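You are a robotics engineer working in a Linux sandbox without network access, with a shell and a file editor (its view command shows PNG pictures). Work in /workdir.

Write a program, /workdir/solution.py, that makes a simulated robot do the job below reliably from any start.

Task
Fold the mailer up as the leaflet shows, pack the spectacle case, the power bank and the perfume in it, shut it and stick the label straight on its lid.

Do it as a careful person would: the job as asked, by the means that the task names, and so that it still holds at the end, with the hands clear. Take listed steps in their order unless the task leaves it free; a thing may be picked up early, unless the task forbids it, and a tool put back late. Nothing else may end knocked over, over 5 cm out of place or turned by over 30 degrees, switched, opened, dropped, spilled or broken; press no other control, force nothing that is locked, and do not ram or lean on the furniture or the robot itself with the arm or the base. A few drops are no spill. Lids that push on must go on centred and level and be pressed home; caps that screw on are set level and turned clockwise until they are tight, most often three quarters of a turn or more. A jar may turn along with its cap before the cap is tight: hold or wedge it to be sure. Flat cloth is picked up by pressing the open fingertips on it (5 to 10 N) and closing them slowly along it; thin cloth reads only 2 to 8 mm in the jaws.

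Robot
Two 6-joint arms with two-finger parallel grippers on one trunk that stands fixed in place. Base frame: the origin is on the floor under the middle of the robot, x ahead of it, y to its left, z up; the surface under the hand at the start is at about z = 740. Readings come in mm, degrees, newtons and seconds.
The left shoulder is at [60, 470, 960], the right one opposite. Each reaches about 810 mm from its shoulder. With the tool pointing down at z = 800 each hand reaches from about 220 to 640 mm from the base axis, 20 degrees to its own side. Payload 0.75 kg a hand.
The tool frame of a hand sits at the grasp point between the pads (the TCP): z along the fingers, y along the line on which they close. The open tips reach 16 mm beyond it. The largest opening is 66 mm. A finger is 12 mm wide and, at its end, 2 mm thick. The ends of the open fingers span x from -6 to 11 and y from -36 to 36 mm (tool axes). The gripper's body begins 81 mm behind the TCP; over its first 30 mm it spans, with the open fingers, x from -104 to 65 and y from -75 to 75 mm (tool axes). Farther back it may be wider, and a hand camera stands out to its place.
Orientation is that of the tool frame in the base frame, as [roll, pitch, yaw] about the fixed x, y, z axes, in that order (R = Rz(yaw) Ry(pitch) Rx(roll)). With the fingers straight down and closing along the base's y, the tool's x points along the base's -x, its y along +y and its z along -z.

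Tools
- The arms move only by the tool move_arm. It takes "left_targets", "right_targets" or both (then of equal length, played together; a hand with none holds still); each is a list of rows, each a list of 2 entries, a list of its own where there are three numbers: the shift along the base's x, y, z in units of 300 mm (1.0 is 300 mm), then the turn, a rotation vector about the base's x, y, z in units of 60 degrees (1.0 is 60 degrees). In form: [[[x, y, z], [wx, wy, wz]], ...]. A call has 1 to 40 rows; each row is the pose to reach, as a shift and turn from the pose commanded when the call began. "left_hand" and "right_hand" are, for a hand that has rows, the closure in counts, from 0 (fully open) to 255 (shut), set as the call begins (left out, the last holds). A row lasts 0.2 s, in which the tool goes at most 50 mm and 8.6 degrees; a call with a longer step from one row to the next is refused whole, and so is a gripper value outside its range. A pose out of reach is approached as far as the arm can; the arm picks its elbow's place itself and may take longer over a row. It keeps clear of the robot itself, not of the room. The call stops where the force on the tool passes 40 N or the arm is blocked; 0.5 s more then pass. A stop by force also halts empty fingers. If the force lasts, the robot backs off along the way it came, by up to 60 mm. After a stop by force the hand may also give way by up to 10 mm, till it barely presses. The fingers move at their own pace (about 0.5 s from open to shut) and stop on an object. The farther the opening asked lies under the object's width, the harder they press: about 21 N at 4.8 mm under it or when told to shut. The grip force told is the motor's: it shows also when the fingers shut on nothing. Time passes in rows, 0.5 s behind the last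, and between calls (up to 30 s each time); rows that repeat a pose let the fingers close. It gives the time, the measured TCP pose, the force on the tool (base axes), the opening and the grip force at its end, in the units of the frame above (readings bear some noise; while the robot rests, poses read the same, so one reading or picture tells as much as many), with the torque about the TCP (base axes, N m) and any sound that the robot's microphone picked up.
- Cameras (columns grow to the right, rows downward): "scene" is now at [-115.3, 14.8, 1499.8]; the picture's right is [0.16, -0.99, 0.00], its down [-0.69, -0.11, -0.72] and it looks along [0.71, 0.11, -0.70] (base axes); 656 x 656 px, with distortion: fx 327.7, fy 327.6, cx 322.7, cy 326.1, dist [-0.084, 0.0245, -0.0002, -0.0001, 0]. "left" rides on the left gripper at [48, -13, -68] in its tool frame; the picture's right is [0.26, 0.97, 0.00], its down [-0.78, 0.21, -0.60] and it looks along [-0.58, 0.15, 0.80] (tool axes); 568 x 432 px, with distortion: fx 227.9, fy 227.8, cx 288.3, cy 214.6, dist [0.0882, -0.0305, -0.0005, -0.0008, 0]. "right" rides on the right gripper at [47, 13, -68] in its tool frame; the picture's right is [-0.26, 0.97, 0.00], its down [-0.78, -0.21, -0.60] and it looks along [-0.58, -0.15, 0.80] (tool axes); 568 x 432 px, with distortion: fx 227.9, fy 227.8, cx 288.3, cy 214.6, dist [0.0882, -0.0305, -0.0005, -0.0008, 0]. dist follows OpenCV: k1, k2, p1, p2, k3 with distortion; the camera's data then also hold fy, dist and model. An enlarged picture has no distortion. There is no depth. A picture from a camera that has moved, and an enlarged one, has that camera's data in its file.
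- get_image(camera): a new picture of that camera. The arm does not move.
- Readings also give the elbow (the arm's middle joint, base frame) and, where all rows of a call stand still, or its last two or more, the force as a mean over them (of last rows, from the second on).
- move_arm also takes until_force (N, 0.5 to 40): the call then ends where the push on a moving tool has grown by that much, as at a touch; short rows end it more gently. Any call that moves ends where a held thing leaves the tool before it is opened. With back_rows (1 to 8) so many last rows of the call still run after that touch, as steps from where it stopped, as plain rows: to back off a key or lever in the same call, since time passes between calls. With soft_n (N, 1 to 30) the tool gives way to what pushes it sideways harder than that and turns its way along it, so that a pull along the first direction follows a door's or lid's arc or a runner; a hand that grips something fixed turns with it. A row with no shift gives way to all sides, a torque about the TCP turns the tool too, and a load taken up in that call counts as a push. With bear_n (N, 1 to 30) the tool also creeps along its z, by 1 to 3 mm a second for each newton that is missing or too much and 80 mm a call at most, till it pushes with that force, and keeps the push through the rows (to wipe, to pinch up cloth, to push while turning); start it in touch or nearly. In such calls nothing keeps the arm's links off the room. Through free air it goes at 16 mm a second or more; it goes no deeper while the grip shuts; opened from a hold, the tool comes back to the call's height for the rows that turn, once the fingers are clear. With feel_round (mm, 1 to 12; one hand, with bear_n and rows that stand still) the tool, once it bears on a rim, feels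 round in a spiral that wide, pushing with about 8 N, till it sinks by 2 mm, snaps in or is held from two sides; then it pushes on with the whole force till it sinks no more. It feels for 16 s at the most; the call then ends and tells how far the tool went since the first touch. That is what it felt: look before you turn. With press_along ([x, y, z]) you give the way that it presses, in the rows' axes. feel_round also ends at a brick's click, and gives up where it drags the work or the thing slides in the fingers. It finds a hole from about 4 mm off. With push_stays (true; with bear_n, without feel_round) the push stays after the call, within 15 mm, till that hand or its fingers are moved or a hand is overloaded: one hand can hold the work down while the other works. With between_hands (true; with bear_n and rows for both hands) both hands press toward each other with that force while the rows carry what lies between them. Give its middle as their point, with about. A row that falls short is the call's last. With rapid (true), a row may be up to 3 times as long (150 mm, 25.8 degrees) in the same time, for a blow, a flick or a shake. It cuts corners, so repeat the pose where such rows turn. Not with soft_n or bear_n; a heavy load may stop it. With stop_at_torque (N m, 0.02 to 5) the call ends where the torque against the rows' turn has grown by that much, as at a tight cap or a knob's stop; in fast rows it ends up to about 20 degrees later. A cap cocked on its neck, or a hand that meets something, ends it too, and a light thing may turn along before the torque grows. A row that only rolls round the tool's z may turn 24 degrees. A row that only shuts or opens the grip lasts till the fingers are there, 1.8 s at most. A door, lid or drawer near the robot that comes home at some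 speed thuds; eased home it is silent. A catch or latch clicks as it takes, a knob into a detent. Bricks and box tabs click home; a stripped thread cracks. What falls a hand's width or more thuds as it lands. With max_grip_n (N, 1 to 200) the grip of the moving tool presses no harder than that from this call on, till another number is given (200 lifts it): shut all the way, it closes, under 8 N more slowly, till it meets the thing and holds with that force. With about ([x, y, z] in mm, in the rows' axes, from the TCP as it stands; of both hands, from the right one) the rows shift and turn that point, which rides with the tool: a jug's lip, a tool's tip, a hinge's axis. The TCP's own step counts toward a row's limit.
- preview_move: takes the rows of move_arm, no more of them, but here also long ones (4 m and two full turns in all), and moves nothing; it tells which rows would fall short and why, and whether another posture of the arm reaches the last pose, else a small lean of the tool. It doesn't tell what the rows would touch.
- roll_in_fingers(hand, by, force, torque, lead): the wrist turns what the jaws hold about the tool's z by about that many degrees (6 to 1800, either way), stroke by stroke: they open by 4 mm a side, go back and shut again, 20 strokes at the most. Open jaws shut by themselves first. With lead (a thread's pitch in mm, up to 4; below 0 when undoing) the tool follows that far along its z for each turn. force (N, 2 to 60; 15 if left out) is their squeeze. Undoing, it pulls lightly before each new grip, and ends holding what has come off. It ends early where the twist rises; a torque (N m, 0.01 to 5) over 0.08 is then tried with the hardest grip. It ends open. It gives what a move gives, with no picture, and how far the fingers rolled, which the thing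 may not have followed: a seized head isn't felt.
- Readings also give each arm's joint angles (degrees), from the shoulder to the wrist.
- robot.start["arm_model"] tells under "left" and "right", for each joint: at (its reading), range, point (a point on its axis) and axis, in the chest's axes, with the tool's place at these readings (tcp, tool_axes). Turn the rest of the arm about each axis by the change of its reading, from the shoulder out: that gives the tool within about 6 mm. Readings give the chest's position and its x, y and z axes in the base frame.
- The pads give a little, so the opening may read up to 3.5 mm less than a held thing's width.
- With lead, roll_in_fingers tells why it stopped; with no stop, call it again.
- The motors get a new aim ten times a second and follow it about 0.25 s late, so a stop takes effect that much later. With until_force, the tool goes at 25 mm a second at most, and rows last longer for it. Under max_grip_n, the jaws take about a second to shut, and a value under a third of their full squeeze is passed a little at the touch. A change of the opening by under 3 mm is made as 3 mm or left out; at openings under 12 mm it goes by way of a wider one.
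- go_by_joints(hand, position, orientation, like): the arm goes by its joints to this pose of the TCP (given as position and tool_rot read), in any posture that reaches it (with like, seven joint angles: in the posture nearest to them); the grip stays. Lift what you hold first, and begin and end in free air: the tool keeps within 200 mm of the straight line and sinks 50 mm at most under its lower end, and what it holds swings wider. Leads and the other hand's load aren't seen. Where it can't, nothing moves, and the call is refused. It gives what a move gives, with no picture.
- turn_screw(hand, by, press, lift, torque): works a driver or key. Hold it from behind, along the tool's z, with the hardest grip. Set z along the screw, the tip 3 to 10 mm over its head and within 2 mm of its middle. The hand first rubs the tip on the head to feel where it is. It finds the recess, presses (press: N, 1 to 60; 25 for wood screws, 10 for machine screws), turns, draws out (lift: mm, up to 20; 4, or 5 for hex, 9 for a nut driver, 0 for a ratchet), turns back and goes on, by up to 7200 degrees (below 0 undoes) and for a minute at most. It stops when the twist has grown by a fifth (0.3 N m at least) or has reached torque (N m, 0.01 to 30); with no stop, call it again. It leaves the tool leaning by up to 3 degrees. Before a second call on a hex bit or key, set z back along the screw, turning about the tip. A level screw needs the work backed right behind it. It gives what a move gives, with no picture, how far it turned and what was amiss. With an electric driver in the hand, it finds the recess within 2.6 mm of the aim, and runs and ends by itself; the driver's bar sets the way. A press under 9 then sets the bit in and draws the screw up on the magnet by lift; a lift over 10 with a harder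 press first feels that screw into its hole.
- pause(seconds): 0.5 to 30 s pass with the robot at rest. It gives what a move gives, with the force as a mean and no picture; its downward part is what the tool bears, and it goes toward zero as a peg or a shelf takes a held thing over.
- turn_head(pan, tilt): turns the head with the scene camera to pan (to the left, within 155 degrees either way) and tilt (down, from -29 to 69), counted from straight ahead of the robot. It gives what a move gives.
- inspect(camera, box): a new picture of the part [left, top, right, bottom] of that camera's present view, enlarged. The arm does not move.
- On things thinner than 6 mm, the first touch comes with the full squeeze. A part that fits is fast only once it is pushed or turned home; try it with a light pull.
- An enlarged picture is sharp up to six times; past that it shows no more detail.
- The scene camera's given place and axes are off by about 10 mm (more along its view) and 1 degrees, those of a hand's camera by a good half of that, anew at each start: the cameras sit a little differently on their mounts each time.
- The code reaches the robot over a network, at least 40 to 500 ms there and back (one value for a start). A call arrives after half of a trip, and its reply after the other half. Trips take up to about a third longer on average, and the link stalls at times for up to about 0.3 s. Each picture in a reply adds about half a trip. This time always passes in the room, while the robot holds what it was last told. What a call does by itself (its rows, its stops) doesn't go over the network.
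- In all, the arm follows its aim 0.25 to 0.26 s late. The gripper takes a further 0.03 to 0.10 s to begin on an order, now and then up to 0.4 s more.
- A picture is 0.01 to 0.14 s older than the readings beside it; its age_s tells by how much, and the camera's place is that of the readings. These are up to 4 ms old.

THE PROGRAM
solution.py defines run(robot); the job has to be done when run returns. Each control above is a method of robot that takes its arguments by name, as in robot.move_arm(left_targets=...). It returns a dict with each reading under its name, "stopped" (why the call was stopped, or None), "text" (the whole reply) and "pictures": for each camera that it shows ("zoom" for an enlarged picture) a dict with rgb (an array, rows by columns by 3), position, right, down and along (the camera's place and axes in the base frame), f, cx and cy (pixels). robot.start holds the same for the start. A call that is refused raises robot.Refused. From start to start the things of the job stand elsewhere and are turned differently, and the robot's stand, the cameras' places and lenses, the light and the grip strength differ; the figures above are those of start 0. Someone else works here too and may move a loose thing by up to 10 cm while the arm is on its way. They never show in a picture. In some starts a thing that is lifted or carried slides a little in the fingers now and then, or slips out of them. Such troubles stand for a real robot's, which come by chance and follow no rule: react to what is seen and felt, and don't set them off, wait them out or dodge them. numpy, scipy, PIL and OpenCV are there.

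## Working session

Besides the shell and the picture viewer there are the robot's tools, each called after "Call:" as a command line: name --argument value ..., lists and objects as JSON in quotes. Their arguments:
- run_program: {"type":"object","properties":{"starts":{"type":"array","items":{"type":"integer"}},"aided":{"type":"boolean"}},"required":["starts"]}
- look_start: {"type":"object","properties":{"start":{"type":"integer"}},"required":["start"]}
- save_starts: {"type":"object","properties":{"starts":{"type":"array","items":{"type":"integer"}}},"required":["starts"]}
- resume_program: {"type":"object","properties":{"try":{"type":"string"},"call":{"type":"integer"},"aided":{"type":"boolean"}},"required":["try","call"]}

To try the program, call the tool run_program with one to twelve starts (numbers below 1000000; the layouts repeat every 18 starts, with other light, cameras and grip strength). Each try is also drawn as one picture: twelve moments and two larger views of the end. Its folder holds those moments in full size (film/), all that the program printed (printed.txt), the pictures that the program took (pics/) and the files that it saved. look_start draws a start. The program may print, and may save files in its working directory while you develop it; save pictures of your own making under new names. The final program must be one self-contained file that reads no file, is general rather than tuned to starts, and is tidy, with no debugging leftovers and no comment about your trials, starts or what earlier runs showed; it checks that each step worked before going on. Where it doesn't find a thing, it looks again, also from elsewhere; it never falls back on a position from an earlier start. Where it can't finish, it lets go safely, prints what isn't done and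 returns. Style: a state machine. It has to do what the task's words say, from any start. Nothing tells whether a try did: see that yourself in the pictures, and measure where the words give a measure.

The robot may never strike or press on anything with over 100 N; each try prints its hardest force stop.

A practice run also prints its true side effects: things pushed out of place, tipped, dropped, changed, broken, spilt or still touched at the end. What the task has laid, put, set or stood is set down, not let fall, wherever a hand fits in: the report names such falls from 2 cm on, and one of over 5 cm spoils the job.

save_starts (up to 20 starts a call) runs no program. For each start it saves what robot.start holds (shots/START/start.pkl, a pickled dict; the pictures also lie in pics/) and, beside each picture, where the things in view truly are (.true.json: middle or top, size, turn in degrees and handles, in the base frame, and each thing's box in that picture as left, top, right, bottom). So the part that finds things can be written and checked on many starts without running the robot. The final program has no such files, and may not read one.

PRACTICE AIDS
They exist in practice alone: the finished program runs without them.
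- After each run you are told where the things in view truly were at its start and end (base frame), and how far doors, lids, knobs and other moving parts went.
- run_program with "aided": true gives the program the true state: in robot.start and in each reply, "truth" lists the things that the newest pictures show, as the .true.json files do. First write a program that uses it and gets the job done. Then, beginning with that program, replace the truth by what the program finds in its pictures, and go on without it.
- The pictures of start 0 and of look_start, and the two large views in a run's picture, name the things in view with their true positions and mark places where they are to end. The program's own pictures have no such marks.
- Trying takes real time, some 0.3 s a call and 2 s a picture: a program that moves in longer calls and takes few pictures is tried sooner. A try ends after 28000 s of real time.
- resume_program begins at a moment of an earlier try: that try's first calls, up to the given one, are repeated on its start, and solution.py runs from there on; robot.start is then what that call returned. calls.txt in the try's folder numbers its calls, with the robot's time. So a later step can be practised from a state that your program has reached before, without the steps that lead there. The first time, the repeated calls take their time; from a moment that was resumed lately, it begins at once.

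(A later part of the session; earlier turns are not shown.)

```bash
cd /workdir/dev; cat goods.py pack.py shut.py; cat dbg.py dev_st.py e30.py d3.py mk.sh
```

```text
# ---------------------------------------------------------------- finding the goods

PLATFORM = vec(182, 836)        # how far ahead and how high the platform under the arms reaches
CORNERS = np.array(list(product((-0.5, 0.5), (-0.5, 0.5), (0, 1))))


def filled(view, *outlines):
    """The mask of the pixels that convex bodies cover."""
    mask = np.zeros(view.light.shape, np.uint8)
    for points in outlines:
        cv2.fillConvexPoly(mask, cv2.convexHull(np.round(view.project(points)).astype(np.int32)), 1)
    return mask > 0


def open_view(view):
    """The mask of the pixels that neither the platform nor the camera's own fingers can hide."""
    rows, columns = np.indices(view.light.shape)[:, ::4, ::4]
    pixels = np.stack([columns, rows], -1)
    rays = view.on_level(pixels, view.pose[0][2] - 1) - view.pose[0]
    free = view.pose[0][0] + rays[:, 0] * max(0.0, view.pose[0][2] - PLATFORM[1]) > PLATFORM[0] + 12
    if view.hand:
        local = rays @ view.pose[1] @ view.mount[1].T
        x, y = (view.mount[0] + local * ((TIP[2] - view.mount[0][2]) / np.maximum(local[:, 2:], 1e-3)))[:, :2].T
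        free &= (x > 12) | (np.abs(y) < view.gap / 2 - 4)
    return cv2.resize(free.reshape(rows.shape).astype(np.uint8), view.light.shape[::-1], interpolation=cv2.INTER_NEAREST) > 0


def balanced(view):
    """The picture's colours as shares of the table's."""
    pale = view.smooth[::4, ::4].reshape(-1, 3)
    light = pale.min(1)
    low, high = np.percentile(light, (65, 90))
    return view.smooth / np.median(pale[(light >= low) & (light <= high)], 0)


def coloured(view, colour):
    """The mask of the pixels that are red, green or black."""
    r, g, b = np.moveaxis(balanced(view), -1, 0)
    tests = {"red": (r > 1.45 * g + 0.02) & (b > 0.72 * g), "green": (g > 1.35 * r + 0.02) & (g > 1.08 * b),
             "black": (np.maximum(r, g) < 0.42) & (r < 1.12 * b + 0.02) & (g < 1.3 * r + 0.02)}
    mask = cv2.morphologyEx(tests[colour].astype(np.uint8), cv2.MORPH_OPEN, np.ones((2, 2), np.uint8))
    return cv2.morphologyEx(mask, cv2.MORPH_CLOSE, np.ones((7, 7), np.uint8)) > 0


def find_block(view, colour, sizes, likely):
    """The block of this colour and of one of these sizes that stands where likely holds: how well it agrees (up to 1),
    its rough place and its size."""
    free = open_view(view)
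    count, blobs, stats, _ = cv2.connectedComponentsWithStats((coloured(view, colour) & free).astype(np.uint8))
    best = 0.0, None, None
    for index in sorted(range(1, count), key=lambda k: -stats[k, cv2.CC_STAT_AREA])[:8]:
        blob = np.zeros(blobs.shape, np.uint8)
        cv2.fillConvexPoly(blob, cv2.convexHull(cv2.findNonZero((blobs == index).astype(np.uint8))), 1)
        middle, blob = np.argwhere(blob).mean(0)[::-1], blob > 0
        for size in sizes:
            x, y, _ = view.on_level(middle, TABLE + size[2] / 2)[0]
            for angle in range(0, 180, 6) if likely(x, y) else ():
                place = Place(x, y, angle)
                shape = filled(view, place.at(CORNERS * size)) & free
                score = (shape & blob).sum() / (shape | blob).sum() * (1 if size is sizes[0] else 0.93)
                if score > best[0]:
                    best = score, place, size
    return best


def block_edges(view, place, size, rounded=1.5):
    """The edges of a block that bound it in a picture."""
    eye, half = place.local(view.pose[0]) - UP * size[2] / 2, size / 2
    edges = []
    for along, (a, b) in product(range(3), product((-1, 1), repeat=2)):
        way, first, second = np.eye(3)[along], a * np.eye(3)[along - 1], b * np.eye(3)[along - 2]
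        if (eye @ first > half @ np.abs(first)) != (eye @ second > half @ np.abs(second)):
            edges += [((first + second) * (half - rounded) + way * t + UP * half[2], way, first + second)
                      for t in np.arange(9 - half[along], half[along] - 8, 3)]
    return tuple(np.array(part) for part in zip(*edges))


def fit_block(view, place, size, reaches):
    """The exact place of a dark or strongly coloured block on the pale table, and the share of its outline that agrees."""
    depth, free = -np.sqrt(np.minimum(balanced(view).min(-1), 1.0)).astype(np.float32), open_view(view)

    def seek(_, u, n, reach):
        found, height = steps_across(depth, u, n, reach, free)
        return found, height > 0.05

    edges = block_edges(view, place, size)
    seen = read(free.astype(np.float32), view.project(place.at(edges[0]))) > 0.5
    return fit_place(view, place, tuple(part[seen] for part in edges), reaches, seek) if seen.sum() > 10 else (place, 0.0)


# ---------------------------------------------------------------- packing

# Each of the goods: its colour and size; the middle of its underside in the mailer and its axes there; and the ways to
# hold it (which way round the hand is, and its pitch along the thing), which all keep the hand off the lid.
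Good = namedtuple("Good", "name colour size slot axes holds")
GOODS = (Good("power bank", "black", vec(85, 50, 20), vec(3, 28, CARD), np.eye(3), ((-1, 21), (-1, 15))),
         Good("perfume", "green", vec(75, 34, 26), vec(2, -36, CARD), np.eye(3), ((-1, 21), (-1, 15))),
         Good("spectacle case", "red", vec(135, 48, 26), vec(-8, 4, CARD + 26), Ry(-8) @ Rx(-3) @ Rz(-90), ((1, 8), (-1, 8))))

HAND_CORNERS = np.array([(x, y * side, z) for side in (1, -1)
                         for xs, y, zs in (((-18, 18), 48, (-17,)), ((-31, 31), 61, (-50,)), ((-35, 35), 78, (-70, -105)),
                                           ((-104,), 25, (-85, -135)), ((65,), 25, (-60, -85)), ((-38, 38), 38, (-150, -215)))
                         for x in xs for z in zs], float)


def off_platform(pose):
    """By how much a hand at this pose clears the robot's platform."""
    return (pose[0] + HAND_CORNERS @ pose[1].T - [PLATFORM[0], 0, PLATFORM[1]])[:, ::2].max(1).min()


class Packer(Folder):
    """Puts the goods into the mailer with the left hand."""

    def seek_good(self, good):
        """The place of one of the goods on the table, and its size as it lies there."""
        length, width, height = good.size
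        sizes = [good.size, vec(length, height, width)]
        view = self.rig.look("scene", vec(390, 410, TABLE), 300)
        score, place, size = find_block(view, good.colour, sizes, lambda x, y: 150 < x < 700 and 130 < y < 720)
        say('   seek', good.name, round(score, 2), place and place.origin, place and place.angle)
        if score < 0.5:
            raise Trouble(f"the {good.name} is not in sight")
        return fit_block(view, place, size, (8, 5, 3))[0], size

    def plan_grasp(self, good, place, size):
        """The poses at which the hand takes a thing and sets it down."""
        arm, best = self.arms["left"], (0.0, None)
        for half_turn, (side, pitch), lean in product((0, 180), good.holds, (0, 9, -9, 18, -18, 27, -27)):
            held, depth = Ry(-pitch) @ axes(-UP, vec(0, side, 0)), UP * (size[2] - 14)
            take = pose_at(place.origin + depth, Rz(place.angle + half_turn) @ Rx(lean) @ held)
            put = pose_at(self.box.at(good.slot + good.axes @ depth), self.box.R @ good.axes @ held)
            room = min(arm.room(p + UP * up, R) for p, R in (take, put) for up in (0, 90))
            score = 100 + min(room, 20) + pitch - 2 * abs(lean) - np.linalg.norm(rotvec(take[1] @ arm.aim[1].T)) / 30
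            if room > 4 and off_platform(take) > 3 and score > best[0]:
                best = score, (take, put)
        if best[1] is None:
            raise Trouble(f"no grasp reaches the {good.name}")
        return best[1]

    def take_good(self, good):
        """Closes in on a thing by the hand's camera and lifts it. Gives the pose at which to set it down."""
        rig, arm = self.rig, self.arms["left"]
        place, size = self.seek_good(good)
        for distance, reaches in ((130, (24, 14, 8, 4, 3)), (40, (16, 8, 5, 4))):
            p, R = self.plan_grasp(good, place, size)[0]
            rig.go("left", *rig.by_joints("left", (p + UP * distance, R)), grip=OPEN)
            before = place
            place, share = fit_block(rig.look("left"), place, size, reaches)
            say('   fit', distance, round(share, 2), place.origin - before.origin, place.angle - before.angle)
            if share < 0.4:
                raise Trouble(f"the {good.name} is not where it was")
        (p, R), put = self.plan_grasp(good, place, size)
        rig.go("left", (p + UP * 24, R))
        rig.settle("left")
        for height in (10, 5, 0):
            rig.go("left", (p + UP * height, R), step=5)
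            say('   down', rig.miss("left"), arm.force)
            if rig.miss("left")[2] < -2.5 and arm.force[2] > 12:
                raise Trouble(f"a finger came down on the {good.name}")
        rig.grip("left", SHUT, rest=6, max_grip_n=9)
        self.mark('gripped', self.left)
        rig.go("left", (p + UP * 90, R), step=15, carrying=True)
        if abs(arm.gap - size[1]) > 5:
            raise Trouble(f"the {good.name} is not in the hand")
        return put

    def put_good(self, good, put):
        rig, (p, R) = self.rig, put
        rim = p + UP * (70 - good.slot[2]) + self.box.way(-0.5 * good.slot[2], 0, 0)
        beside = rim + self.box.way(-45, 150, 18)
        way = [(vec(*q[:2], max(q[2], beside[2])), S) for q, S in rig.by_joints("left", (beside, R))]
        rig.go("left", *way, (rim + self.box.way(-20, 15, 15), R), (rim + UP * 6, R), step=25, carrying=True)
        rig.settle("left")
        self.mark('over', self.left)
        rig.go("left", (p + UP * 8, R), step=12, carrying=True)
        rig.settle("left")
        rig.go("left", (p - UP * 2, R), step=4, push=-2 * UP)
        self.mark('set', self.left)
        rig.go("left", put, grip=self.arms["left"].gap + 9, rest=2, max_grip_n=200)
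        rig.go("left", (rim, R), (rim + self.box.way(-25, 10, 20), R), (beside, R), step=25)


# ---------------------------------------------------------------- shutting

RIM = 64.4      # the height of the lid's crease


def lid(y=0.0):
    return Crease((60, y, RIM), UP, 173, up=(-1, 0, 0))


def tuck(lid_angle, y=0.0):
    return Crease(lid(y).point(lid_angle, 116), lid().turn(lid_angle) @ UP, 164, up=lid().turn(lid_angle) @ lid().up)


class Shutter(Packer):
    """Folds the lid's flaps and shuts it."""

    def fold_tuck(self, hand, rest):
        """Pinches the tuck and turns it forward about its crease, while the lid leans back."""
        def stop(t, back=0.0):
            crease = tuck(rest - t / 5, 15)
            R = crease.turn(t + min(6, t / 3)) @ axes(vec(0, -0.6, 0) - crease.out, crease.up)
            return crease.point(t, 33) - R[:, 2] * back, R

        hand.travel(stop(0, 70), stop(0), grip=44)
        hand.settle()
        self.rig.grip(hand.name, SHUT)
        self.mark('pinched', hand)
        hand.go(*map(stop, arc(0, 108)), step=10, rest=1)
        self.mark('folded', hand)
        hand.go(*map(stop, arc(108, 60)), step=14)
        hand.go(stop(60), grip=34, rest=1)
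        hand.go(stop(60, 70))
        self.mark('tuck', hand, tf=55)

    def lead_wings(self, rest):
        """Leads both wings round by their edges and lowers the lid till the side walls hold them."""
        R = axes(vec(1, -1, -0.66), vec(1, 1, 0))

        def both(*points, inward=0.0, **options):
            self.rig.move({hand.name: [hand.pose(point, R, FINGER) for point in points] for hand in self.hands},
                          push={hand.name: self.box.way(0, -inward * SIDE[hand.name], 0) for hand in self.hands}, **options)

        def at(lid_angle, out, ahead):
            return lid(86.5 + out).point(lid_angle, 72, -ahead)

        start = at(rest, 44, -24)
        self.rig.move({hand.name: self.rig.by_joints(hand.name, hand.pose(start - R[:, 2] * 80, R, FINGER)) for hand in self.hands},
                      grip=dict.fromkeys(HANDS, OPEN))
        both(start)
        for hand in self.hands:
            hand.settle(FINGER)
        self.mark('behind', self.left, FINGER)
        for point, inward in ((at(rest, 44, -12), 0), (at(rest + 8, 39, 12), 1), (at(rest / 2 + 13, 26, 30), 1.5), (at(15, 11, 38), 2),
                              (at(16, -4, 39), 2), (at(30, -4, 39), 2), (at(40, -4, 39), 2), (at(48, -4, 39), 2)):
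            both(point, step=7, inward=inward)
            self.mark('wings', self.left, FINGER)
        both(at(48, 25, 39) + UP * 8, at(48, 25, 39) - R[:, 2] * 70 + vec(0, 40, 0), step=20)
        self.mark('caught', self.left, FINGER, lid=45)

    def tuck_in(self, hand):
        """Straddles the tuck's crease, steers the tuck behind the front wall and presses the lid down."""
        def straddle(lid_angle, angle):
            on_tuck, on_lid = tuck(lid_angle, 15).point(angle, 35, CARD / 2), lid(15).point(lid_angle, 81, CARD / 2)
            return ((on_tuck + on_lid) / 2, tool(on_lid - on_tuck)), np.linalg.norm(on_lid - on_tuck)

        def tool(across):
            return axes(np.cross(vec(0, 1, 0), unit(across)) - vec(0, 0.5, 0), -across)

        (point, R), _ = straddle(44, 55)
        hand.travel((point + UP * 70, R), (point + UP * 12, R), grip=OPEN)
        hand.settle()
        for lid_angle, angle in ((46, 62), (48, 85), (50, 102), (53, 116), (60, 119), (67, 113)):
            stop, gap = straddle(lid_angle, angle)
            hand.go(stop, grip=min(OPEN, gap), step=6, turn=5, rest=1, push=-2 * UP)
            self.mark('tucking', hand)
        R = tool(vec(1, 0, 0))
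        for lid_angle in (70, 80, 87, 91):
            hand.go((lid(15).point(lid_angle, 81, CARD / 2), R), offset=INNER, grip=OPEN, step=6, push=-3 * UP)
            self.mark('down', hand, INNER)
        hand.let_go(130)
        self.mark('shut', hand)


# ---- development only
import pickle, base64, zlib, time
np.set_printoptions(precision=1,suppress=True,linewidth=200)
_out=open('out.txt','w'); LOG=[]; TRUTH={}; CALLS=[0]; NOW=[0]; JOB=[None]; RESUME=None
def say(*a): print(*[round(float(x),1) if isinstance(x,(float,np.floating)) else x for x in a],file=_out,flush=True)
def note(r):
    NOW[0]=r.get('t',NOW[0])
    for x in (r.get('truth') or []): TRUTH[x['name']]=dict(x,t=NOW[0])
class Spy:
    def __init__(s,robot): s._r=robot; s.start=robot.start; s.Refused=robot.Refused
    def __getattr__(s,name):
        f=getattr(s._r,name)
        def g(**k):
            CALLS[0]+=1
            r=f(**k); note(r)
            if r.get('stopped') and 'as much as was asked' not in r['stopped']: say('   STOP',CALLS[0],r['stopped'][:160])
            if name=='move_arm':
                for line in r['text'].split('\n'):
                    if any(w in line for w in ('sound','click','short','thud','left the tool','itself')): say('   TEXT',CALLS[0],line[:200])
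            return r
        return g
_look=Rig.look
def _logged(rig,camera,at=None,half=None,name=None):
    v=_look(rig,camera,at,half); j=JOB[0]
    LOG.append(dict(name=name or getattr(j,'state',''),cam=camera,call=CALLS[0],pic=dict(rgb=v.rgb,f=v.focal[0],fy=v.focal[1],cx=v.centre[0],cy=v.centre[1],dist=v.dist,position=v.pose[0],right=v.pose[1][:,0],down=v.pose[1][:,1],along=v.pose[1][:,2]),
       told=v.told,mount=getattr(v,'mount',None),truth=dict(TRUTH),now=NOW[0],q={h:a.q for h,a in rig.arms.items()},pose={h:a.pose() for h,a in rig.arms.items()},gap={h:a.gap for h,a in rig.arms.items()},errors={h:a.errors.copy() for h,a in rig.arms.items()},
       box=None if j is None or j.box is None else (*j.box.origin[:2],j.box.angle)))
    return v
Rig.look=_logged
def snap(name,X=0,Y=0,Z=40,half=190):
    j=JOB[0]; return j.rig.look('scene',j.box.at(X,Y,Z),half,name=str(name))
def save(): pickle.dump(LOG,open('log.pkl','wb'))
def angles(only=None):
    ab=lambda n:''.join(w[0] for w in n.split()[1:])+('' if n!='mailer lid' else 'id')
    return ' '.join(f"{ab(n)}={t['now']:.0f}{'' if t['t']==NOW[0] else '?'}" for n,t in sorted(TRUTH.items()) if 'now' in t and (ab(n) in only.split() if only else abs(t['now'])>0.6))
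def true_mailer():
    m=TRUTH['mailer']; return vec(m['centre'][0],m['centre'][1],m['yaw']+90)
def plain(x):
    if isinstance(x,View): return ('View',dict(x.__dict__,rgb=np.zeros(x.rgb.shape,np.uint8),light=None,brown=None,smooth=None))
    if type(x).__module__==Place.__module__ and hasattr(x,'__dict__'): return (type(x).__name__,{k:plain(v) for k,v in x.__dict__.items() if k not in('robot','reply')})
    if isinstance(x,dict): return {k:plain(v) for k,v in x.items()}
    if isinstance(x,list): return [plain(v) for v in x]
    return x
def unplain(x):
    if isinstance(x,tuple) and len(x)==2 and isinstance(x[0],str) and isinstance(x[1],dict):
        o=object.__new__(globals()[x[0]]); o.__dict__.update({k:unplain(v) for k,v in x[1].items()}); return o
    if isinstance(x,dict): return {k:unplain(v) for k,v in x.items()}
    if isinstance(x,list): return [unplain(v) for v in x]
    return x
def checkpoint(name):
    j=JOB[0]; j.rig.take(j.robot.pause(seconds=0.5))
    d=plain({k:v for k,v in j.__dict__.items() if k not in('robot','arms','left','right','hands')})
    open(f'ck_{name}.txt','w').write(f"{CALLS[0]} "+base64.b64encode(zlib.compress(pickle.dumps((d,TRUTH)))).decode()); say('## checkpoint',name,CALLS[0],NOW[0])
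def restore(j):
    if not RESUME: return False
    n,b=RESUME.split(); CALLS[0]=int(n); d,T=pickle.loads(zlib.decompress(base64.b64decode(b))); TRUTH.update(T); d=unplain(d)
    rig=d.pop('rig')
    for h in HANDS: j.arms[h].__dict__.update(rig.arms[h].__dict__)
    j.rig.__dict__.update({k:v for k,v in rig.__dict__.items() if k!='arms'}); j.__dict__.update(d)
    return True
def guarded(f):
    def run(robot):
        note(robot.start); t=time.time()
        try: f(Spy(robot))
        except Trouble as e: say('TROUBLE',e)
        except Exception:
            import traceback; say(traceback.format_exc()); print('EXC',traceback.format_exc()[-300:])
        save(); say('real',round(time.time()-t),'robot',NOW[0],'calls',CALLS[0])
    return run
def st(tag,h,off=TIP,names=None,at=(20,0,50,230)):
    j=JOB[0]; snap(tag,*at); say(tag,h.name[0],h.where(off),'F',h.mirror*(j.box.R.T@h.arm.force),'g',h.arm.gap,angles(names),true_mailer(),'t',TRUTH['mailer']['tilt'])
def cam(tag,h,off=TIP,box=(150,60,450,290),names=None):
    j=JOB[0]; r=j.robot.inspect(camera=h.name,box=list(box)); LOG.append(dict(name=str(tag),pic=r['pictures']['zoom']))
def true_place():
    T=TRUTH; m=T['mailer']; c=np.array(m['centre'][:2]); a=m['yaw']+90; d=[]
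    for n,(X,Y) in {'mailer left outer wall':(0,98),'mailer right outer wall':(0,-98),'mailer front wall':(-59,0),'mailer back wall':(59,0)}.items():
        if n in T and T[n]['t']==m['t']: p=np.array(T[n]['pivot'][:2])-c; d.append(wrap(np.degrees(np.arctan2(p[1],p[0])-np.arctan2(Y,X))-a))
    return vec(*c,a+np.clip(np.mean(d),-.5,.5) if d else a)
def truth_box(j):
    snap('truth',20,0,40,260); t=true_place()
    if not hasattr(j,'bias'): j.bias=vec(*j.box.origin[:2],j.box.angle)-t
    j.box=Place(*(t+j.bias)); say('box',t+j.bias,angles())
def now(name,default=0): return TRUTH['mailer '+name]['now']
SKIP=set()
def _mark(j,tag,h,off=TIP,**k):
    if tag not in SKIP or k: st(tag,h,off)
    for n,t in TRUTH.items():
        ab=''.join(w[0] for w in n.split()[1:])+('' if n!='mailer lid' else 'id')
        if ab in k and t['t']==NOW[0] and abs(t['now']-k[ab])>28: raise Trouble(f'{n} is {t["now"]}')
Folder.mark=_mark
def dry(*a,**k):
    if 'state' in globals(): state(*a,**k)
@guarded
def run(robot):
    j=JOB[0]=Shutter(robot); rig=j.rig; L,R=j.hands; restore(j); j.stage=getattr(j,'stage2',0); SKIP.clear()
    def ck(n): j.stage+=1; j.stage2=j.stage; checkpoint(n)
    if j.stage==0: j.fold_tuck(L,5); snap('tuck',0,0,80,200); ck('l')
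    if j.stage==1: j.lead_wings(now('lid',0)); ck('m')
    if j.stage==2: j.tuck_in(L); j.clear(); snap('shut',0,0,60,150); say(angles()); ck('n')
import sys
exec(''.join(open(f).read() for f in ['core.py','see.py','model.py','hand.py','job0.py','fold.py']+open('more.txt').read().split()+['dry.py']))
NAMES=dict(bw='back',fw='front',fe='front_ear',be='back_ear',ow='outer',wt='top',iw='inner',lid='lid',lw='wing',tf='tuck')
def mark(s,tag,h,off=None,**k):
    if VERBOSE: print('--',tag)
    for n,v in k.items():
        if n in NAMES: state(**{NAMES[n]:v})
        else: state(dict(l='left',r='right')[n[0]],**{NAMES[n[1:]]:v})
RESUME=None; JOB=[None]; SKIP=set(); guarded=lambda f:f; restore=truth_box=checkpoint=angles=snap=st=cam=true_mailer=lambda *a,**k:None
now=lambda n,default=0:default
X0=eval(sys.argv[2])
import re
src=re.sub(r'(\w+)\(robot\); rig',r'dry_job(\1,*X0); rig',open(sys.argv[1]).read())
exec(sys.argv[3] if len(sys.argv)>3 and '(' in sys.argv[3] else ''); VERBOSE=sys.argv[-1]=='v'
exec(src); Folder.mark=mark; run(None); print('rows',DRY[0].robot.rows,'calls',DRY[0].robot.calls)
#!/bin/bash
# mk.sh files... ; CK="RUN name" embeds a checkpoint
cd /workdir/dev; cat "$@" > ../solution.py
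if [ -n "$CK" ]; then set -- $CK; f=$(ls -d /workdir/runs/$1_${3:-*}/ck_$2.txt | head -1); echo "RESUME='$(cat $f)'" >> ../solution.py; echo "resume $(basename $(dirname $f)) call $(cut -d' ' -f1 $f)"; fi
python3 -m py_compile ../solution.py
```

```bash
cd /workdir/dev; cat see.py; cat e25.py e28.py e29.py dry.py v.py
```

```text
# ---------------------------------------------------------------- pictures

class View:
    """A picture with the place of its camera as told and as believed."""

    def __init__(self, picture):
        self.rgb = picture["rgb"]
        self.focal = vec(picture["f"], picture.get("fy", picture["f"]))
        self.centre = vec(picture["cx"], picture["cy"])
        self.dist = np.array(picture.get("dist", np.zeros(5)), float)
        self.told = np.array(picture["position"], float), np.column_stack([picture[k] for k in ("right", "down", "along")])
        self.pose, self.hand = self.told, None
        smooth = cv2.GaussianBlur(self.rgb.astype(np.float32), (0, 0), 0.8)
        self.smooth, self.light = smooth, smooth.mean(-1)
        self.brown = (smooth[..., 0] - smooth[..., 2]) / (smooth[..., 0] + smooth[..., 2] + 40)

    def project(self, points, pose=None):
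        """The pixels of points; those far off the camera's axis come out far off the picture."""
        p, R = pose or self.pose
        local = (np.asarray(points, float) - p) @ R
        depth = np.maximum(local[..., 2], 0.05 * np.linalg.norm(local, axis=-1))
        x, y = local[..., 0] / depth, local[..., 1] / depth
        r2, d = np.minimum(x * x + y * y, 3.2), self.dist
        k = 1 + d[0] * r2 + d[1] * r2 * r2
        bent = np.stack([x * k + 2 * d[2] * x * y + d[3] * (r2 + 2 * x * x),
                         y * k + d[2] * (r2 + 2 * y * y) + 2 * d[3] * x * y], -1)
        return self.centre + self.focal * bent

    def on_level(self, pixels, z):
        """Where the rays of pixels meet a height."""
        K = np.array([[self.focal[0], 0, self.centre[0]], [0, self.focal[1], self.centre[1]], [0, 0, 1]])
        flat = cv2.undistortPoints(np.asarray(pixels, float).reshape(-1, 1, 2), K, self.dist)[:, 0]
        rays = np.column_stack([flat, np.ones(len(flat))]) @ self.pose[1].T
        return self.pose[0] + rays * ((z - self.pose[0][2]) / rays[:, 2:])

    def sample(self, image, points):
        """The values of an image at the pixels of points, NaN outside it."""
        u = self.project(points)
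        if image.ndim == 3:
            return np.stack([read(image[..., k], u) for k in range(3)], -1)
        return read(image, u)


def read(image, pixels):
    return map_coordinates(image, [pixels[..., 1], pixels[..., 0]], output=np.float32, order=1, cval=np.nan)


def moved(pose, by):
    """A pose shifted and turned along the base's axes."""
    return pose[0] + by[:3], rot(by[3:]) @ pose[1]


def level_grid(low, high, z, step):
    """Points on a level: rows go along x, columns along y."""
    x, y = np.meshgrid(np.arange(low[0], high[0], step), np.arange(low[1], high[1], step), indexing="ij")
    return np.stack([x, y, np.full(x.shape, float(z))], -1)


def edge_frames(view, points, along, outward, pose=None):
    """The pixels of points on edges, and the way across each edge in the picture."""
    u = view.project(points, pose)
    t = view.project(points + 0.5 * along, pose) - u
    n = np.column_stack([-t[:, 1], t[:, 0]]) / (np.linalg.norm(t, axis=1, keepdims=True) + 1e-9)
    return u, n * np.sign(((view.project(points + 0.5 * outward, pose) - u) * n).sum(1, keepdims=True) + 1e-12)


def steps_across(image, u, n, reach, usable=None):
    """Seeks, across each edge, the steepest drop of an image. Gives its pixels and its height."""
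    steps = np.arange(-reach - 6, reach + 6.01, 0.5)
    line = u[:, None] + n[:, None] * steps[None, :, None]
    values = read(image, line)
    drop = np.nan_to_num(values[:, 10:-14] - values[:, 14:-10])
    if usable is not None:
        usable = read(usable.astype(np.float32), line) > 0.5
        drop *= usable[:, 24:] & usable[:, :-24]
    steps, rows = steps[12:-12], np.arange(len(u))
    k = np.argmax(drop * (1 - 0.3 * np.abs(steps) / reach), 1)
    before, best, after = (drop[rows, np.clip(k + i, 0, len(steps) - 1)] for i in (-1, 0, 1))
    fine = steps[k] + 0.25 * np.clip((before - after) / (before + after - 2 * best - 1e-9), -1, 1)
    return u + n * fine[:, None], best


def card_steps(view, u, n, reach):
    """Seeks the steps from brown card to a pale ground. Gives their pixels and which were found."""
    found, height = steps_across(view.brown, u, n, reach, view.light > 48)
    return found, height > 0.035


def fit_outline(view, edges, camera_for, spread, reaches, seek=card_steps):
    """Finds the values at which edges lie on those of a picture; camera_for turns values into a camera pose.

    Gives the values, their information matrix and the number of edge points that agree."""
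    points = edges[0]
    values = np.zeros(len(spread))
    for reach in reaches:
        u, n = edge_frames(view, *edges, camera_for(values))
        found, ok = seek(view, u, n, reach)

        def misses(v):
            return np.r_[((view.project(points[ok], camera_for(v)) - found[ok]) * n[ok]).sum(1), 0.5 * v / spread]

        fit = least_squares(misses, values, loss="soft_l1" if reach > 10 else "cauchy", f_scale=max(0.5, reach / 6),
                            max_nfev=12)
        values = fit.x
    information = fit.jac.T @ fit.jac / 0.25
    return values, information, int((np.abs(fit.fun[:-len(spread)]) < 0.4 * reaches[-1]).sum())


def fit_place(view, place, edges, reaches, seek=card_steps, spread=vec(20, 20, 8)):
    """Shifts and turns a place till edges that go with it lie on those of a picture. Gives it and the share that agrees."""
    by, _, count = fit_outline(view, place.edges(edges), lambda v: place.camera_seeing(place.changed(v), view.pose),
                               spread, reaches, seek)
    return place.changed(by), count / max(1, len(edges[0]))


# ---------------------------------------------------------------- the flat blank

CARD = 2.8
BLANK = [[(-121.5, 12), (-121.5, 94), (-119.6, 96), (-118, 124), (-104, 148), (-66.5, 148), (-62.3, 144)],
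         [(-60.3, 150), (-60.3, 160)], [(-56, 162), (-53, 226), (-44, 226)], [(-18, 226), (18, 226)],
         [(44, 226), (53, 226), (56, 162)], [(62.3, 144), (66.5, 148), (104, 148), (118, 124), (119.6, 98)],
         [(128, 99), (130.5, 104), (137, 112.7), (147, 122.4), (161, 132), (174.5, 140), (211.5, 140), (231, 87.5)],
         [(240, 82), (274, 82), (281, 80.5), (288, 76), (293, 69), (295, 61), (295, 0)]]
SLOTS = [line for x in (-43.5, 18.5) for line in ([(x, 88.3), (x + 25, 88.3)], [(x + 25, 93), (x, 93)])]


def edges_of(lines, z, step=6.0):
    """Points along lines and their mirror images, with the way along and the way out (to the left of a line)."""
    points, along, outward = [], [], []
    for line in lines:
        for a, b in zip(np.array(line, float), np.array(line[1:], float)):
            count, d = max(1, int(np.linalg.norm(b - a) / step)), unit(b - a)
            for t in (np.arange(count) + 0.5) / count:
                for s in (1, -1):
                    points.append([*((a + t * (b - a)) * [1, s]), z])
                    along.append([d[0], s * d[1], 0])
                    outward.append([-d[1], s * d[0], 0])
    return np.array(points), np.array(along), np.array(outward)


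class Place:
    """Where a thing stands on the table: its origin and its turn."""

    def __init__(self, x, y, angle, z=TABLE):
        self.origin, self.angle, self.R = vec(x, y, z), angle, Rz(angle)

    def at(self, *local):
        return self.origin + self.way(*local)

    def way(self, *local):
        return np.asarray(local if len(local) == 3 else local[0], float) @ self.R.T

    def local(self, points):
        return (points - self.origin) @ self.R

    def edges(self, edges):
        return self.at(edges[0]), self.way(edges[1]), self.way(edges[2])

    def changed(self, by):
        return Place(self.origin[0] + by[0], self.origin[1] + by[1], self.angle + by[2], self.origin[2])

    def camera_seeing(self, other, pose):
        """The camera pose from which this place looks as the other does from the given pose."""
        return self.at(other.local(pose[0])), self.R @ other.R.T @ pose[1]


def find_blank(view):
    """The rough place of the flat blank in a wide picture and how well its shape agrees (up to 1)."""
    step, half = 6.0, 52
    grid = level_grid((-150, -700), (1050, 800), TABLE, step)
    brown, light = view.sample(view.brown, grid), view.sample(view.light, grid)
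    seen = np.nan_to_num(light) > 80
    pale = np.percentile(brown[seen], 25)
    card = np.where(seen, np.where((brown > pale + 0.09) & (brown < pale + 0.3), 1, -1), 0).astype(np.float32)
    side = np.array([point for line in BLANK for point in line])
    shape = np.vstack([side, side[::-1] * [1, -1]])
    best = 0.0, None
    for angle in range(-180, 180, 3):
        mask = np.zeros((2 * half + 1,) * 2, np.uint8)
        cv2.fillPoly(mask, [np.round((shape @ Rz(angle)[:2, :2].T)[:, ::-1] / step + half).astype(np.int32)], 1)
        pattern = 2.0 * mask - cv2.dilate(mask, np.ones((9, 9), np.uint8))
        score = cv2.matchTemplate(card, pattern.astype(np.float32), cv2.TM_CCORR) / np.abs(pattern).sum()
        row, column = np.unravel_index(np.argmax(score), score.shape)
        if score[row, column] > best[0]:
            best = score[row, column], Place(*grid[row + half, column + half, :2], angle)
    return best[1], best[0]


# ---------------------------------------------------------------- calibration

FLAT_EDGES = edges_of(BLANK + SLOTS, CARD)
ARM_SPREAD = vec(3, 3, 3, 3, 3, 3, 6, 6, 6, 0.6, 0.6, 6, 6, 6, 0.6, 0.6, 0.6)
POSE_SPREAD = vec(15, 15, 15, 4, 4, 4)
POSE_FLOOR = vec(0.6, 0.6, 0.6, 0.15, 0.15, 0.15)


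def hand_camera(arm, q, mount, errors=None):
    """The true pose of a hand's camera, from the joint readings and its told place on the tool."""
    e = arm.errors if errors is None else errors
    p, R = arm.pose(q, e)
    return p + R @ (mount[0] + e[11:14]), R @ rot(e[14:17]) @ mount[1]


class Sighting:
    """The pose of a hand's camera as measured against the flat blank."""

    def __init__(self, view, blank, reaches):
        by, information, self.count = fit_outline(view, blank.edges(FLAT_EDGES), lambda v: moved(view.pose, v),
                                                  POSE_SPREAD, reaches)
        self.view, self.blank, self.pose = view, blank, moved(view.pose, by)
        self.weights = np.linalg.cholesky(np.linalg.inv(np.linalg.inv(information) + np.diag(POSE_FLOOR ** 2))).T

    def miss(self, arm, errors, blank):
        p, R = self.blank.camera_seeing(blank, hand_camera(arm, self.view.q, self.view.mount, errors))
        return self.weights @ np.r_[p - self.pose[0], np.degrees(cv2.Rodrigues(R @ self.pose[1].T)[0][:, 0])]


def adjust_arms(arms, sightings, blank, rough):
    """Sets the arms' errors so that all sightings agree. Gives the blank's place and each sighting's miss."""
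    def parts(v):
        return {"left": v[:17], "right": v[17:34]}, rough.changed(v[34:])

    def misses(v):
        errors, place = parts(v)
        return np.concatenate([s.miss(arms[s.view.hand], errors[s.view.hand], place) for s in sightings]
                              + [v / np.r_[ARM_SPREAD, ARM_SPREAD, 15, 15, 2]])

    start = np.r_[arms["left"].errors, arms["right"].errors, (blank.origin - rough.origin)[:2], blank.angle - rough.angle]
    fit = least_squares(misses, start, loss="soft_l1", f_scale=2.0, max_nfev=10)
    errors, place = parts(fit.x)
    for hand in HANDS:
        arms[hand].errors = errors[hand]
    return place, np.sqrt((fit.fun[:-37].reshape(-1, 6) ** 2).mean(1))
SKIP={'led','down','over','curled','pinched'}
def dry(*a,**k):
    if 'state' in globals(): state(*a,**k)
@guarded
def run(robot):
    j=JOB[0]=Folder(robot); rig=j.rig; L,R=j.hands
    if not restore(j):
        j.stage=0
        if 'state' not in globals(): j.survey(); j.calibrate()
    def ck(n): j.stage+=1; checkpoint(n)
    if j.stage==0: truth_box(j); j.drag(Place(315,0,20)); truth_box(j); j.lift_lid(); dry(lid=14); j.raise_back_wall(); dry(back=47); j.clear(); truth_box(j); ck('a')
    if j.stage==1: j.drag(Place(414,10,-2)); truth_box(j); j.raise_front_wall(); dry(front=82); j.clear(); truth_box(j); ck('b')
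    if j.stage==2:
        j.take_front_wall(L)
        j.fold_front_ear(R); j.fold_back_ear(R,now('back wall',47))
        j.take_front_wall(R); j.leave_front_wall(L)
        j.fold_front_ear(L); j.fold_back_ear(L,now('back wall',47)); ck('c')
    if j.stage==3:
        j.carry(R,j.wall_grip(),Place(390,-5,-16)); truth_box(j)
        hinge=Crease((59,45,0),(-1,0,0),0); p,Rw=j.wall_grip()
        j.raise_side(L,lambda:R.go((hinge.carry(16,p),hinge.turn(16)@Rw),step=12),lambda:(R.go((p,Rw),step=10),R.go((p,Rw),push=-14*UP)),8)
        dry('left',outer=47,top=51)
        j.leave_front_wall(R); truth_box(j); ck('d')
    if j.stage==4: w=now('back wall',45); j.take_back_ear(R,w); j.draw_back_wall(R,w,68); dry(back=70,lid=5); ck('e')
    if j.stage==5:
        j.roll_side(L,lambda:(j.draw_back_wall(R,68,86),dry(back=88))); ck('f')
        L.go(j.roll_grip(),grip=40,rest=3); j.mark('opened',L)
def dry(*a,**k):
    if 'state' in globals(): state(*a,**k)
@guarded
def run(robot):
    j=JOB[0]=Folder(robot); rig=j.rig; L,R=j.hands
    if restore(j): j.stage=max(j.stage,6); rig.clicks=0
    else:
        j.stage=6; L.travel(j.roll_grip(),grip=SHUT); R.travel(j.ear_grip(86),offset=PAD,grip=SHUT); print('=====')
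    def ck(n): j.stage+=1; checkpoint(n)
    if j.stage==6:
        truth_box(j); j.latch(L); L.go(j.roll_grip(),push=-8*UP); j.leave_back_ear(R); j.mark('left',L)
        j.carry(L,j.roll_grip(),Place(390,125,16),10); truth_box(j); ck('g')
    if j.stage==7:
        hinge=Crease((0,99.4,0),(0,-1,0),0); p,Rw=j.roll_grip()
        j.raise_side(R,lambda:L.go((hinge.carry(7,vec(*p)),j.roll_grip(14)[1]),step=12),lambda:(L.go((p,Rw),step=10,turn=4),L.go((p,Rw),push=-14*UP)),19)
        dry('right',outer=47,top=31,inner=15); truth_box(j); ck('h')
    if j.stage==8:
        j.carry(L,j.roll_grip(),Place(390,75,16)); truth_box(j)
        j.roll_side(R,lambda:dry('right',outer=90,top=90,inner=90)); j.latch(R); ck('i')
@guarded
def run(robot):
    j=JOB[0]=Packer(robot); rig=j.rig; L,R=j.hands
    W=[0]
    if not restore(j):
        j.seek_good=lambda g:(Place(*ITEMS[g.name]),g.size); rig.look=lambda *a:None; globals()['fit_block']=lambda v,p,*a:(p,1); j.arms['left'].__class__.gap=property(lambda s:W[0],lambda s,v:None)

    for g in GOODS:
        W[0]=g.size[1]; j.put_good(g,j.take_good(g)); j.park('left')
        if 'state' not in globals(): snap('put',0,0,60,150); t=TRUTH[g.name]; say(g.name,Place(*true_mailer()).local(vec(*t['centre'])),t['yaw'],t['tilt'],true_mailer(),angles('lid tf'))
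    checkpoint('k')
# dry-run checker: exec after the solution's code
import sys
np.set_printoptions(precision=0,suppress=True,linewidth=200)
def say(*a): print(*a)
def hand_boxes(g):
    B=[]
    for s in (1,-1):
        for z0 in (16,10,2,-8,-20,-34,-50):
            z1={16:10,10:2,2:-8,-8:-20,-20:-34,-34:-50,-50:-70}[z0]; d=min(66,16-(z0+z1)/2)
            y=sorted([s*(g/2+d*0.12),s*(g/2+2+d*0.39)]); B.append(('finger' if z0<10 else 'tip',(-5-d*0.39,y[0],z1),(5+d*0.39,y[1],z0)))
    return B+[('rail',(-35,-78,-105),(35,78,-70)),('block',(-104,-25,-135),(-35,25,-85)),('cam',(35,-25,-85),(65,25,-60)),('wrist',(-38,-38,-215),(38,38,-105))]
def cloud(pose,g,skip=('tip',)):
    P=[]
    for n,lo,hi in hand_boxes(g):
        if n in skip: continue
        k=2 if n=='finger' else 4
        P.append(np.stack(np.meshgrid(*[np.linspace(a,b,k) for a,b in zip(lo,hi)]),-1).reshape(-1,3))
    return pose[0]+np.vstack(P)@pose[1].T
def dist(P,pose,g,skip=()):
    L=(P-pose[0])@pose[1]; best=(1e9,'')
    for n,lo,hi in hand_boxes(g):
        if n in skip: continue
        d=np.maximum(np.array(lo)-L,L-np.array(hi)); d=np.linalg.norm(np.maximum(d,0),axis=1)+np.minimum(d.max(1),0)
        if d.min()<best[0]: best=(d.min(),n)
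    return best
def panel_points(name):
    poly=np.array(PANELS[name][3],np.float32); lo,hi=poly.min(0),poly.max(0)
    G=np.stack(np.meshgrid(*[np.linspace(a,b,int((b-a)/6)+2) for a,b in zip(lo,hi)]),-1).reshape(-1,2)
    G=np.array([p for p in G if cv2.pointPolygonTest(poly,(float(p[0]),float(p[1])),True)>=-0.1]+list(poly))
    return np.c_[G,np.full(len(G),1.4)]
PP={n:panel_points(n) for n in PANELS}
STATE={'left':{},'right':{}}; DRY=[None]; FRAMES=[]
def state(side=None,**k):
    for h in ([side] if side else HANDS): STATE[h].update({n.replace('_',' '):v for n,v in k.items()})
class DryRobot:
    start=None
    def move_arm(s,**k): s.rows+=len(k.get('left_targets') or k.get('right_targets')); s.calls+=1; return dict(stopped=None,text='')
    def pause(s,**k): return dict(stopped=None,text='')
    rows=0; calls=0
def dry_take(rig,reply):
    return reply
Rig.take=dry_take
_move=Rig.move; _rows=Rig.rows_for
def dry_rows(rig,paths,*a):
    rows=_rows(rig,paths,*a); rig.last_rows=rows; return rows
Rig.rows_for=dry_rows
def dry_move(rig,paths,**k):
    _move(rig,paths,**k); j=DRY[0]; rows=rig.last_rows
    for h in HANDS: rig.arms[h].q=rig.arms[h].aim_q; rig.arms[h].gap=rig.arms[h].opening; rig.arms[h].force=np.zeros(3)
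    f=sys._getframe(1)
    while f.f_code.co_name in('go','shift','grip','both','travel','rise','settle'): f=f.f_back
    for h in paths:
        g=rig.arms[h].opening; Q=np.array([r[h].q for r in rows]); o=OTHER[h]; out={}
        def rec(n,v,w=''):
            if v<out.get(n,(1e9,))[0]: out[n]=(v,w)
        for r in rows[::2]+rows[-1:]:
            P=cloud(r[h].aim,g); Bd=cloud(r[h].aim,g,('tip','finger'))
            rec('table',Bd[:,2].min()-740); rec('platform',np.maximum(P[:,0]-185,P[:,2]-836).min())
            rec('other',dist(P,r[o].aim if o in r else rig.arms[o].aim,rig.arms[o].opening)[0])
            rec('far',640-P[:,0].max())
            rec('items',np.maximum(250-P[:,1],P[:,2]-768).min())
            for side in HANDS:
                for n in PANELS:
                    if n in('base','top'): continue
                    W=j.box.at(folded(n,STATE[side],PP[n])*MIRROR[side])
                    if W[:,2].max()<746 or np.linalg.norm(W-r[h].aim[0],axis=1).min()>200: continue
                    d,w=dist(W,r[h].aim,g,('tip',)); rec(side[0]+'.'+n,d+(6 if w=='finger' else 0),w)
        warn=' '.join(f"{n}{'/'+w if w else ''}={v-(6 if w=='finger' else 0):.0f}" for n,(v,w) in out.items() if v<(20 if n=='other' else FINGER_OK if w=='finger' else 5))
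        room=min((Q-JOINT_RANGE[:,0]).min(),(JOINT_RANGE[:,1]-Q).min())
        if room<12: warn+=f' ROOM={room:.0f}'
        if np.abs(Q[:,4]).min()<13: warn+=f' Q5={np.abs(Q[:,4]).min():.0f}'
        if Q[-1,4]<0: warn+=' FLIPPED'
        if Q[:,2].min()<28: warn+=f' STRETCH={Q[:,2].min():.0f}'
        key=(h,tuple(re.sub(r'=.*','',w) for w in warn.split())); same=LAST.get(h)==key; LAST[h]=key
        if (warn and not same) or (VERBOSE and h==list(paths)[0]): print(f"{f.f_code.co_name}:{f.f_lineno} {h[0]} n={len(rows)}",j.box.local(rig.arms[h].point()),Q[-1],warn)
Rig.move=dry_move
VERBOSE=False; LAST={}; FINGER_OK=0
def dry_job(cls,x,y,a=0):
    j=DRY[0]=cls(DryRobot()); j.box=Place(x,y,a)
    for h,arm in j.arms.items():
        arm.aim=(vec(270,440*SIDE[h],1040),DOWN); arm.q=arm.aim_q=arm.readings_for(*arm.aim); arm.commanded=arm.aim; arm.sag*=0
    return j
import sys,pickle,glob,numpy as np,cv2
from PIL import Image
sys.path.insert(0,'/workdir/dev')
def load(run):
    d=glob.glob(f'/workdir/runs/{int(run):03d}_*')[0]
    return pickle.load(open(d+'/log.pkl','rb'))
def sheet(ims,cols,w,out,names=None):
    T=[]
    for i,im in enumerate(ims):
        im=cv2.resize(np.ascontiguousarray(im),(w,int(im.shape[0]*w/im.shape[1])),interpolation=cv2.INTER_AREA)
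        if names: cv2.putText(im,str(names[i]),(3,14),cv2.FONT_HERSHEY_SIMPLEX,0.5,(255,255,0),1,cv2.LINE_AA)
        T.append(im)
    rows=[]
    for i in range(0,len(T),cols):
        r=T[i:i+cols]; h=max(t.shape[0] for t in r)
        r=[np.pad(t,((0,h-t.shape[0]),(0,0),(0,0))) for t in r]+[np.zeros((h,w,3),np.uint8)]*(cols-len(r))
        rows.append(np.hstack(r))
    Image.fromarray(np.vstack(rows)).save(out)
if __name__=='__main__':
    L=load(sys.argv[1]); cols=int(sys.argv[2]); w=int(sys.argv[3])
    idx=eval(sys.argv[4]) if len(sys.argv)>4 else range(len(L))
    sheet([L[i]['pic']['rgb'] for i in idx],cols,w,'/workdir/pics/v.png',[f"{i} {L[i]['name']}" for i in idx])
    print(len(L))
```

```bash
cd /workdir/dev; sed -i 's/axes(vec(0, -0.6, 0) - crease.out, crease.up)/axes(vec(0, -0.3, 0) - crease.out, -crease.up)/' shut.py; python3 d3.py e30.py 380,15,0 "state(back=89,front=90,lid=3,front_ear=90,back_ear=90,outer=90,top=90,inner=90)" v
```

```text
fold_tuck:1318 l n=20 [ 47.  15. 213.] [ 47.  33.  60.   8.  71. -45.] 
fold_tuck:1320 l n=1 [ 47.  15. 213.] [ 47.  33.  60.   8.  71. -45.] 
-- pinched
fold_tuck:1322 l n=18 [ 60.  15. 175.] [  65.   43.  103. -130.   75.   62.] 
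-- folded
fold_tuck:1324 l n=8 [ 48.  15. 199.] [ 63.  23. 100. -84.  37.  28.] 
fold_tuck:1325 l n=1 [ 48.  15. 199.] [ 63.  23. 100. -84.  37.  28.] 
fold_tuck:1326 l n=2 [-10.  35. 234.] [ 70.  13. 109. -79.  43.  26.] 
-- tuckTraceback (most recent call last):
  File "/workdir/dev/d3.py", line 15, in <module>
    exec(src); Folder.mark=mark; run(None); print('rows',DRY[0].robot.rows,'calls',DRY[0].robot.calls)
                                 ~~~^^^^^^
  File "<string>", line 8, in run
  File "<string>", line 1341, in lead_wings
  File "<string>", line 1423, in dry_move
  File "<string>", line 285, in move
  File "<string>", line 1420, in dry_rows
  File "<string>", line 277, in rows_for
  File "<string>", line 189, in row_after
Trouble: the right hand does not reach
```

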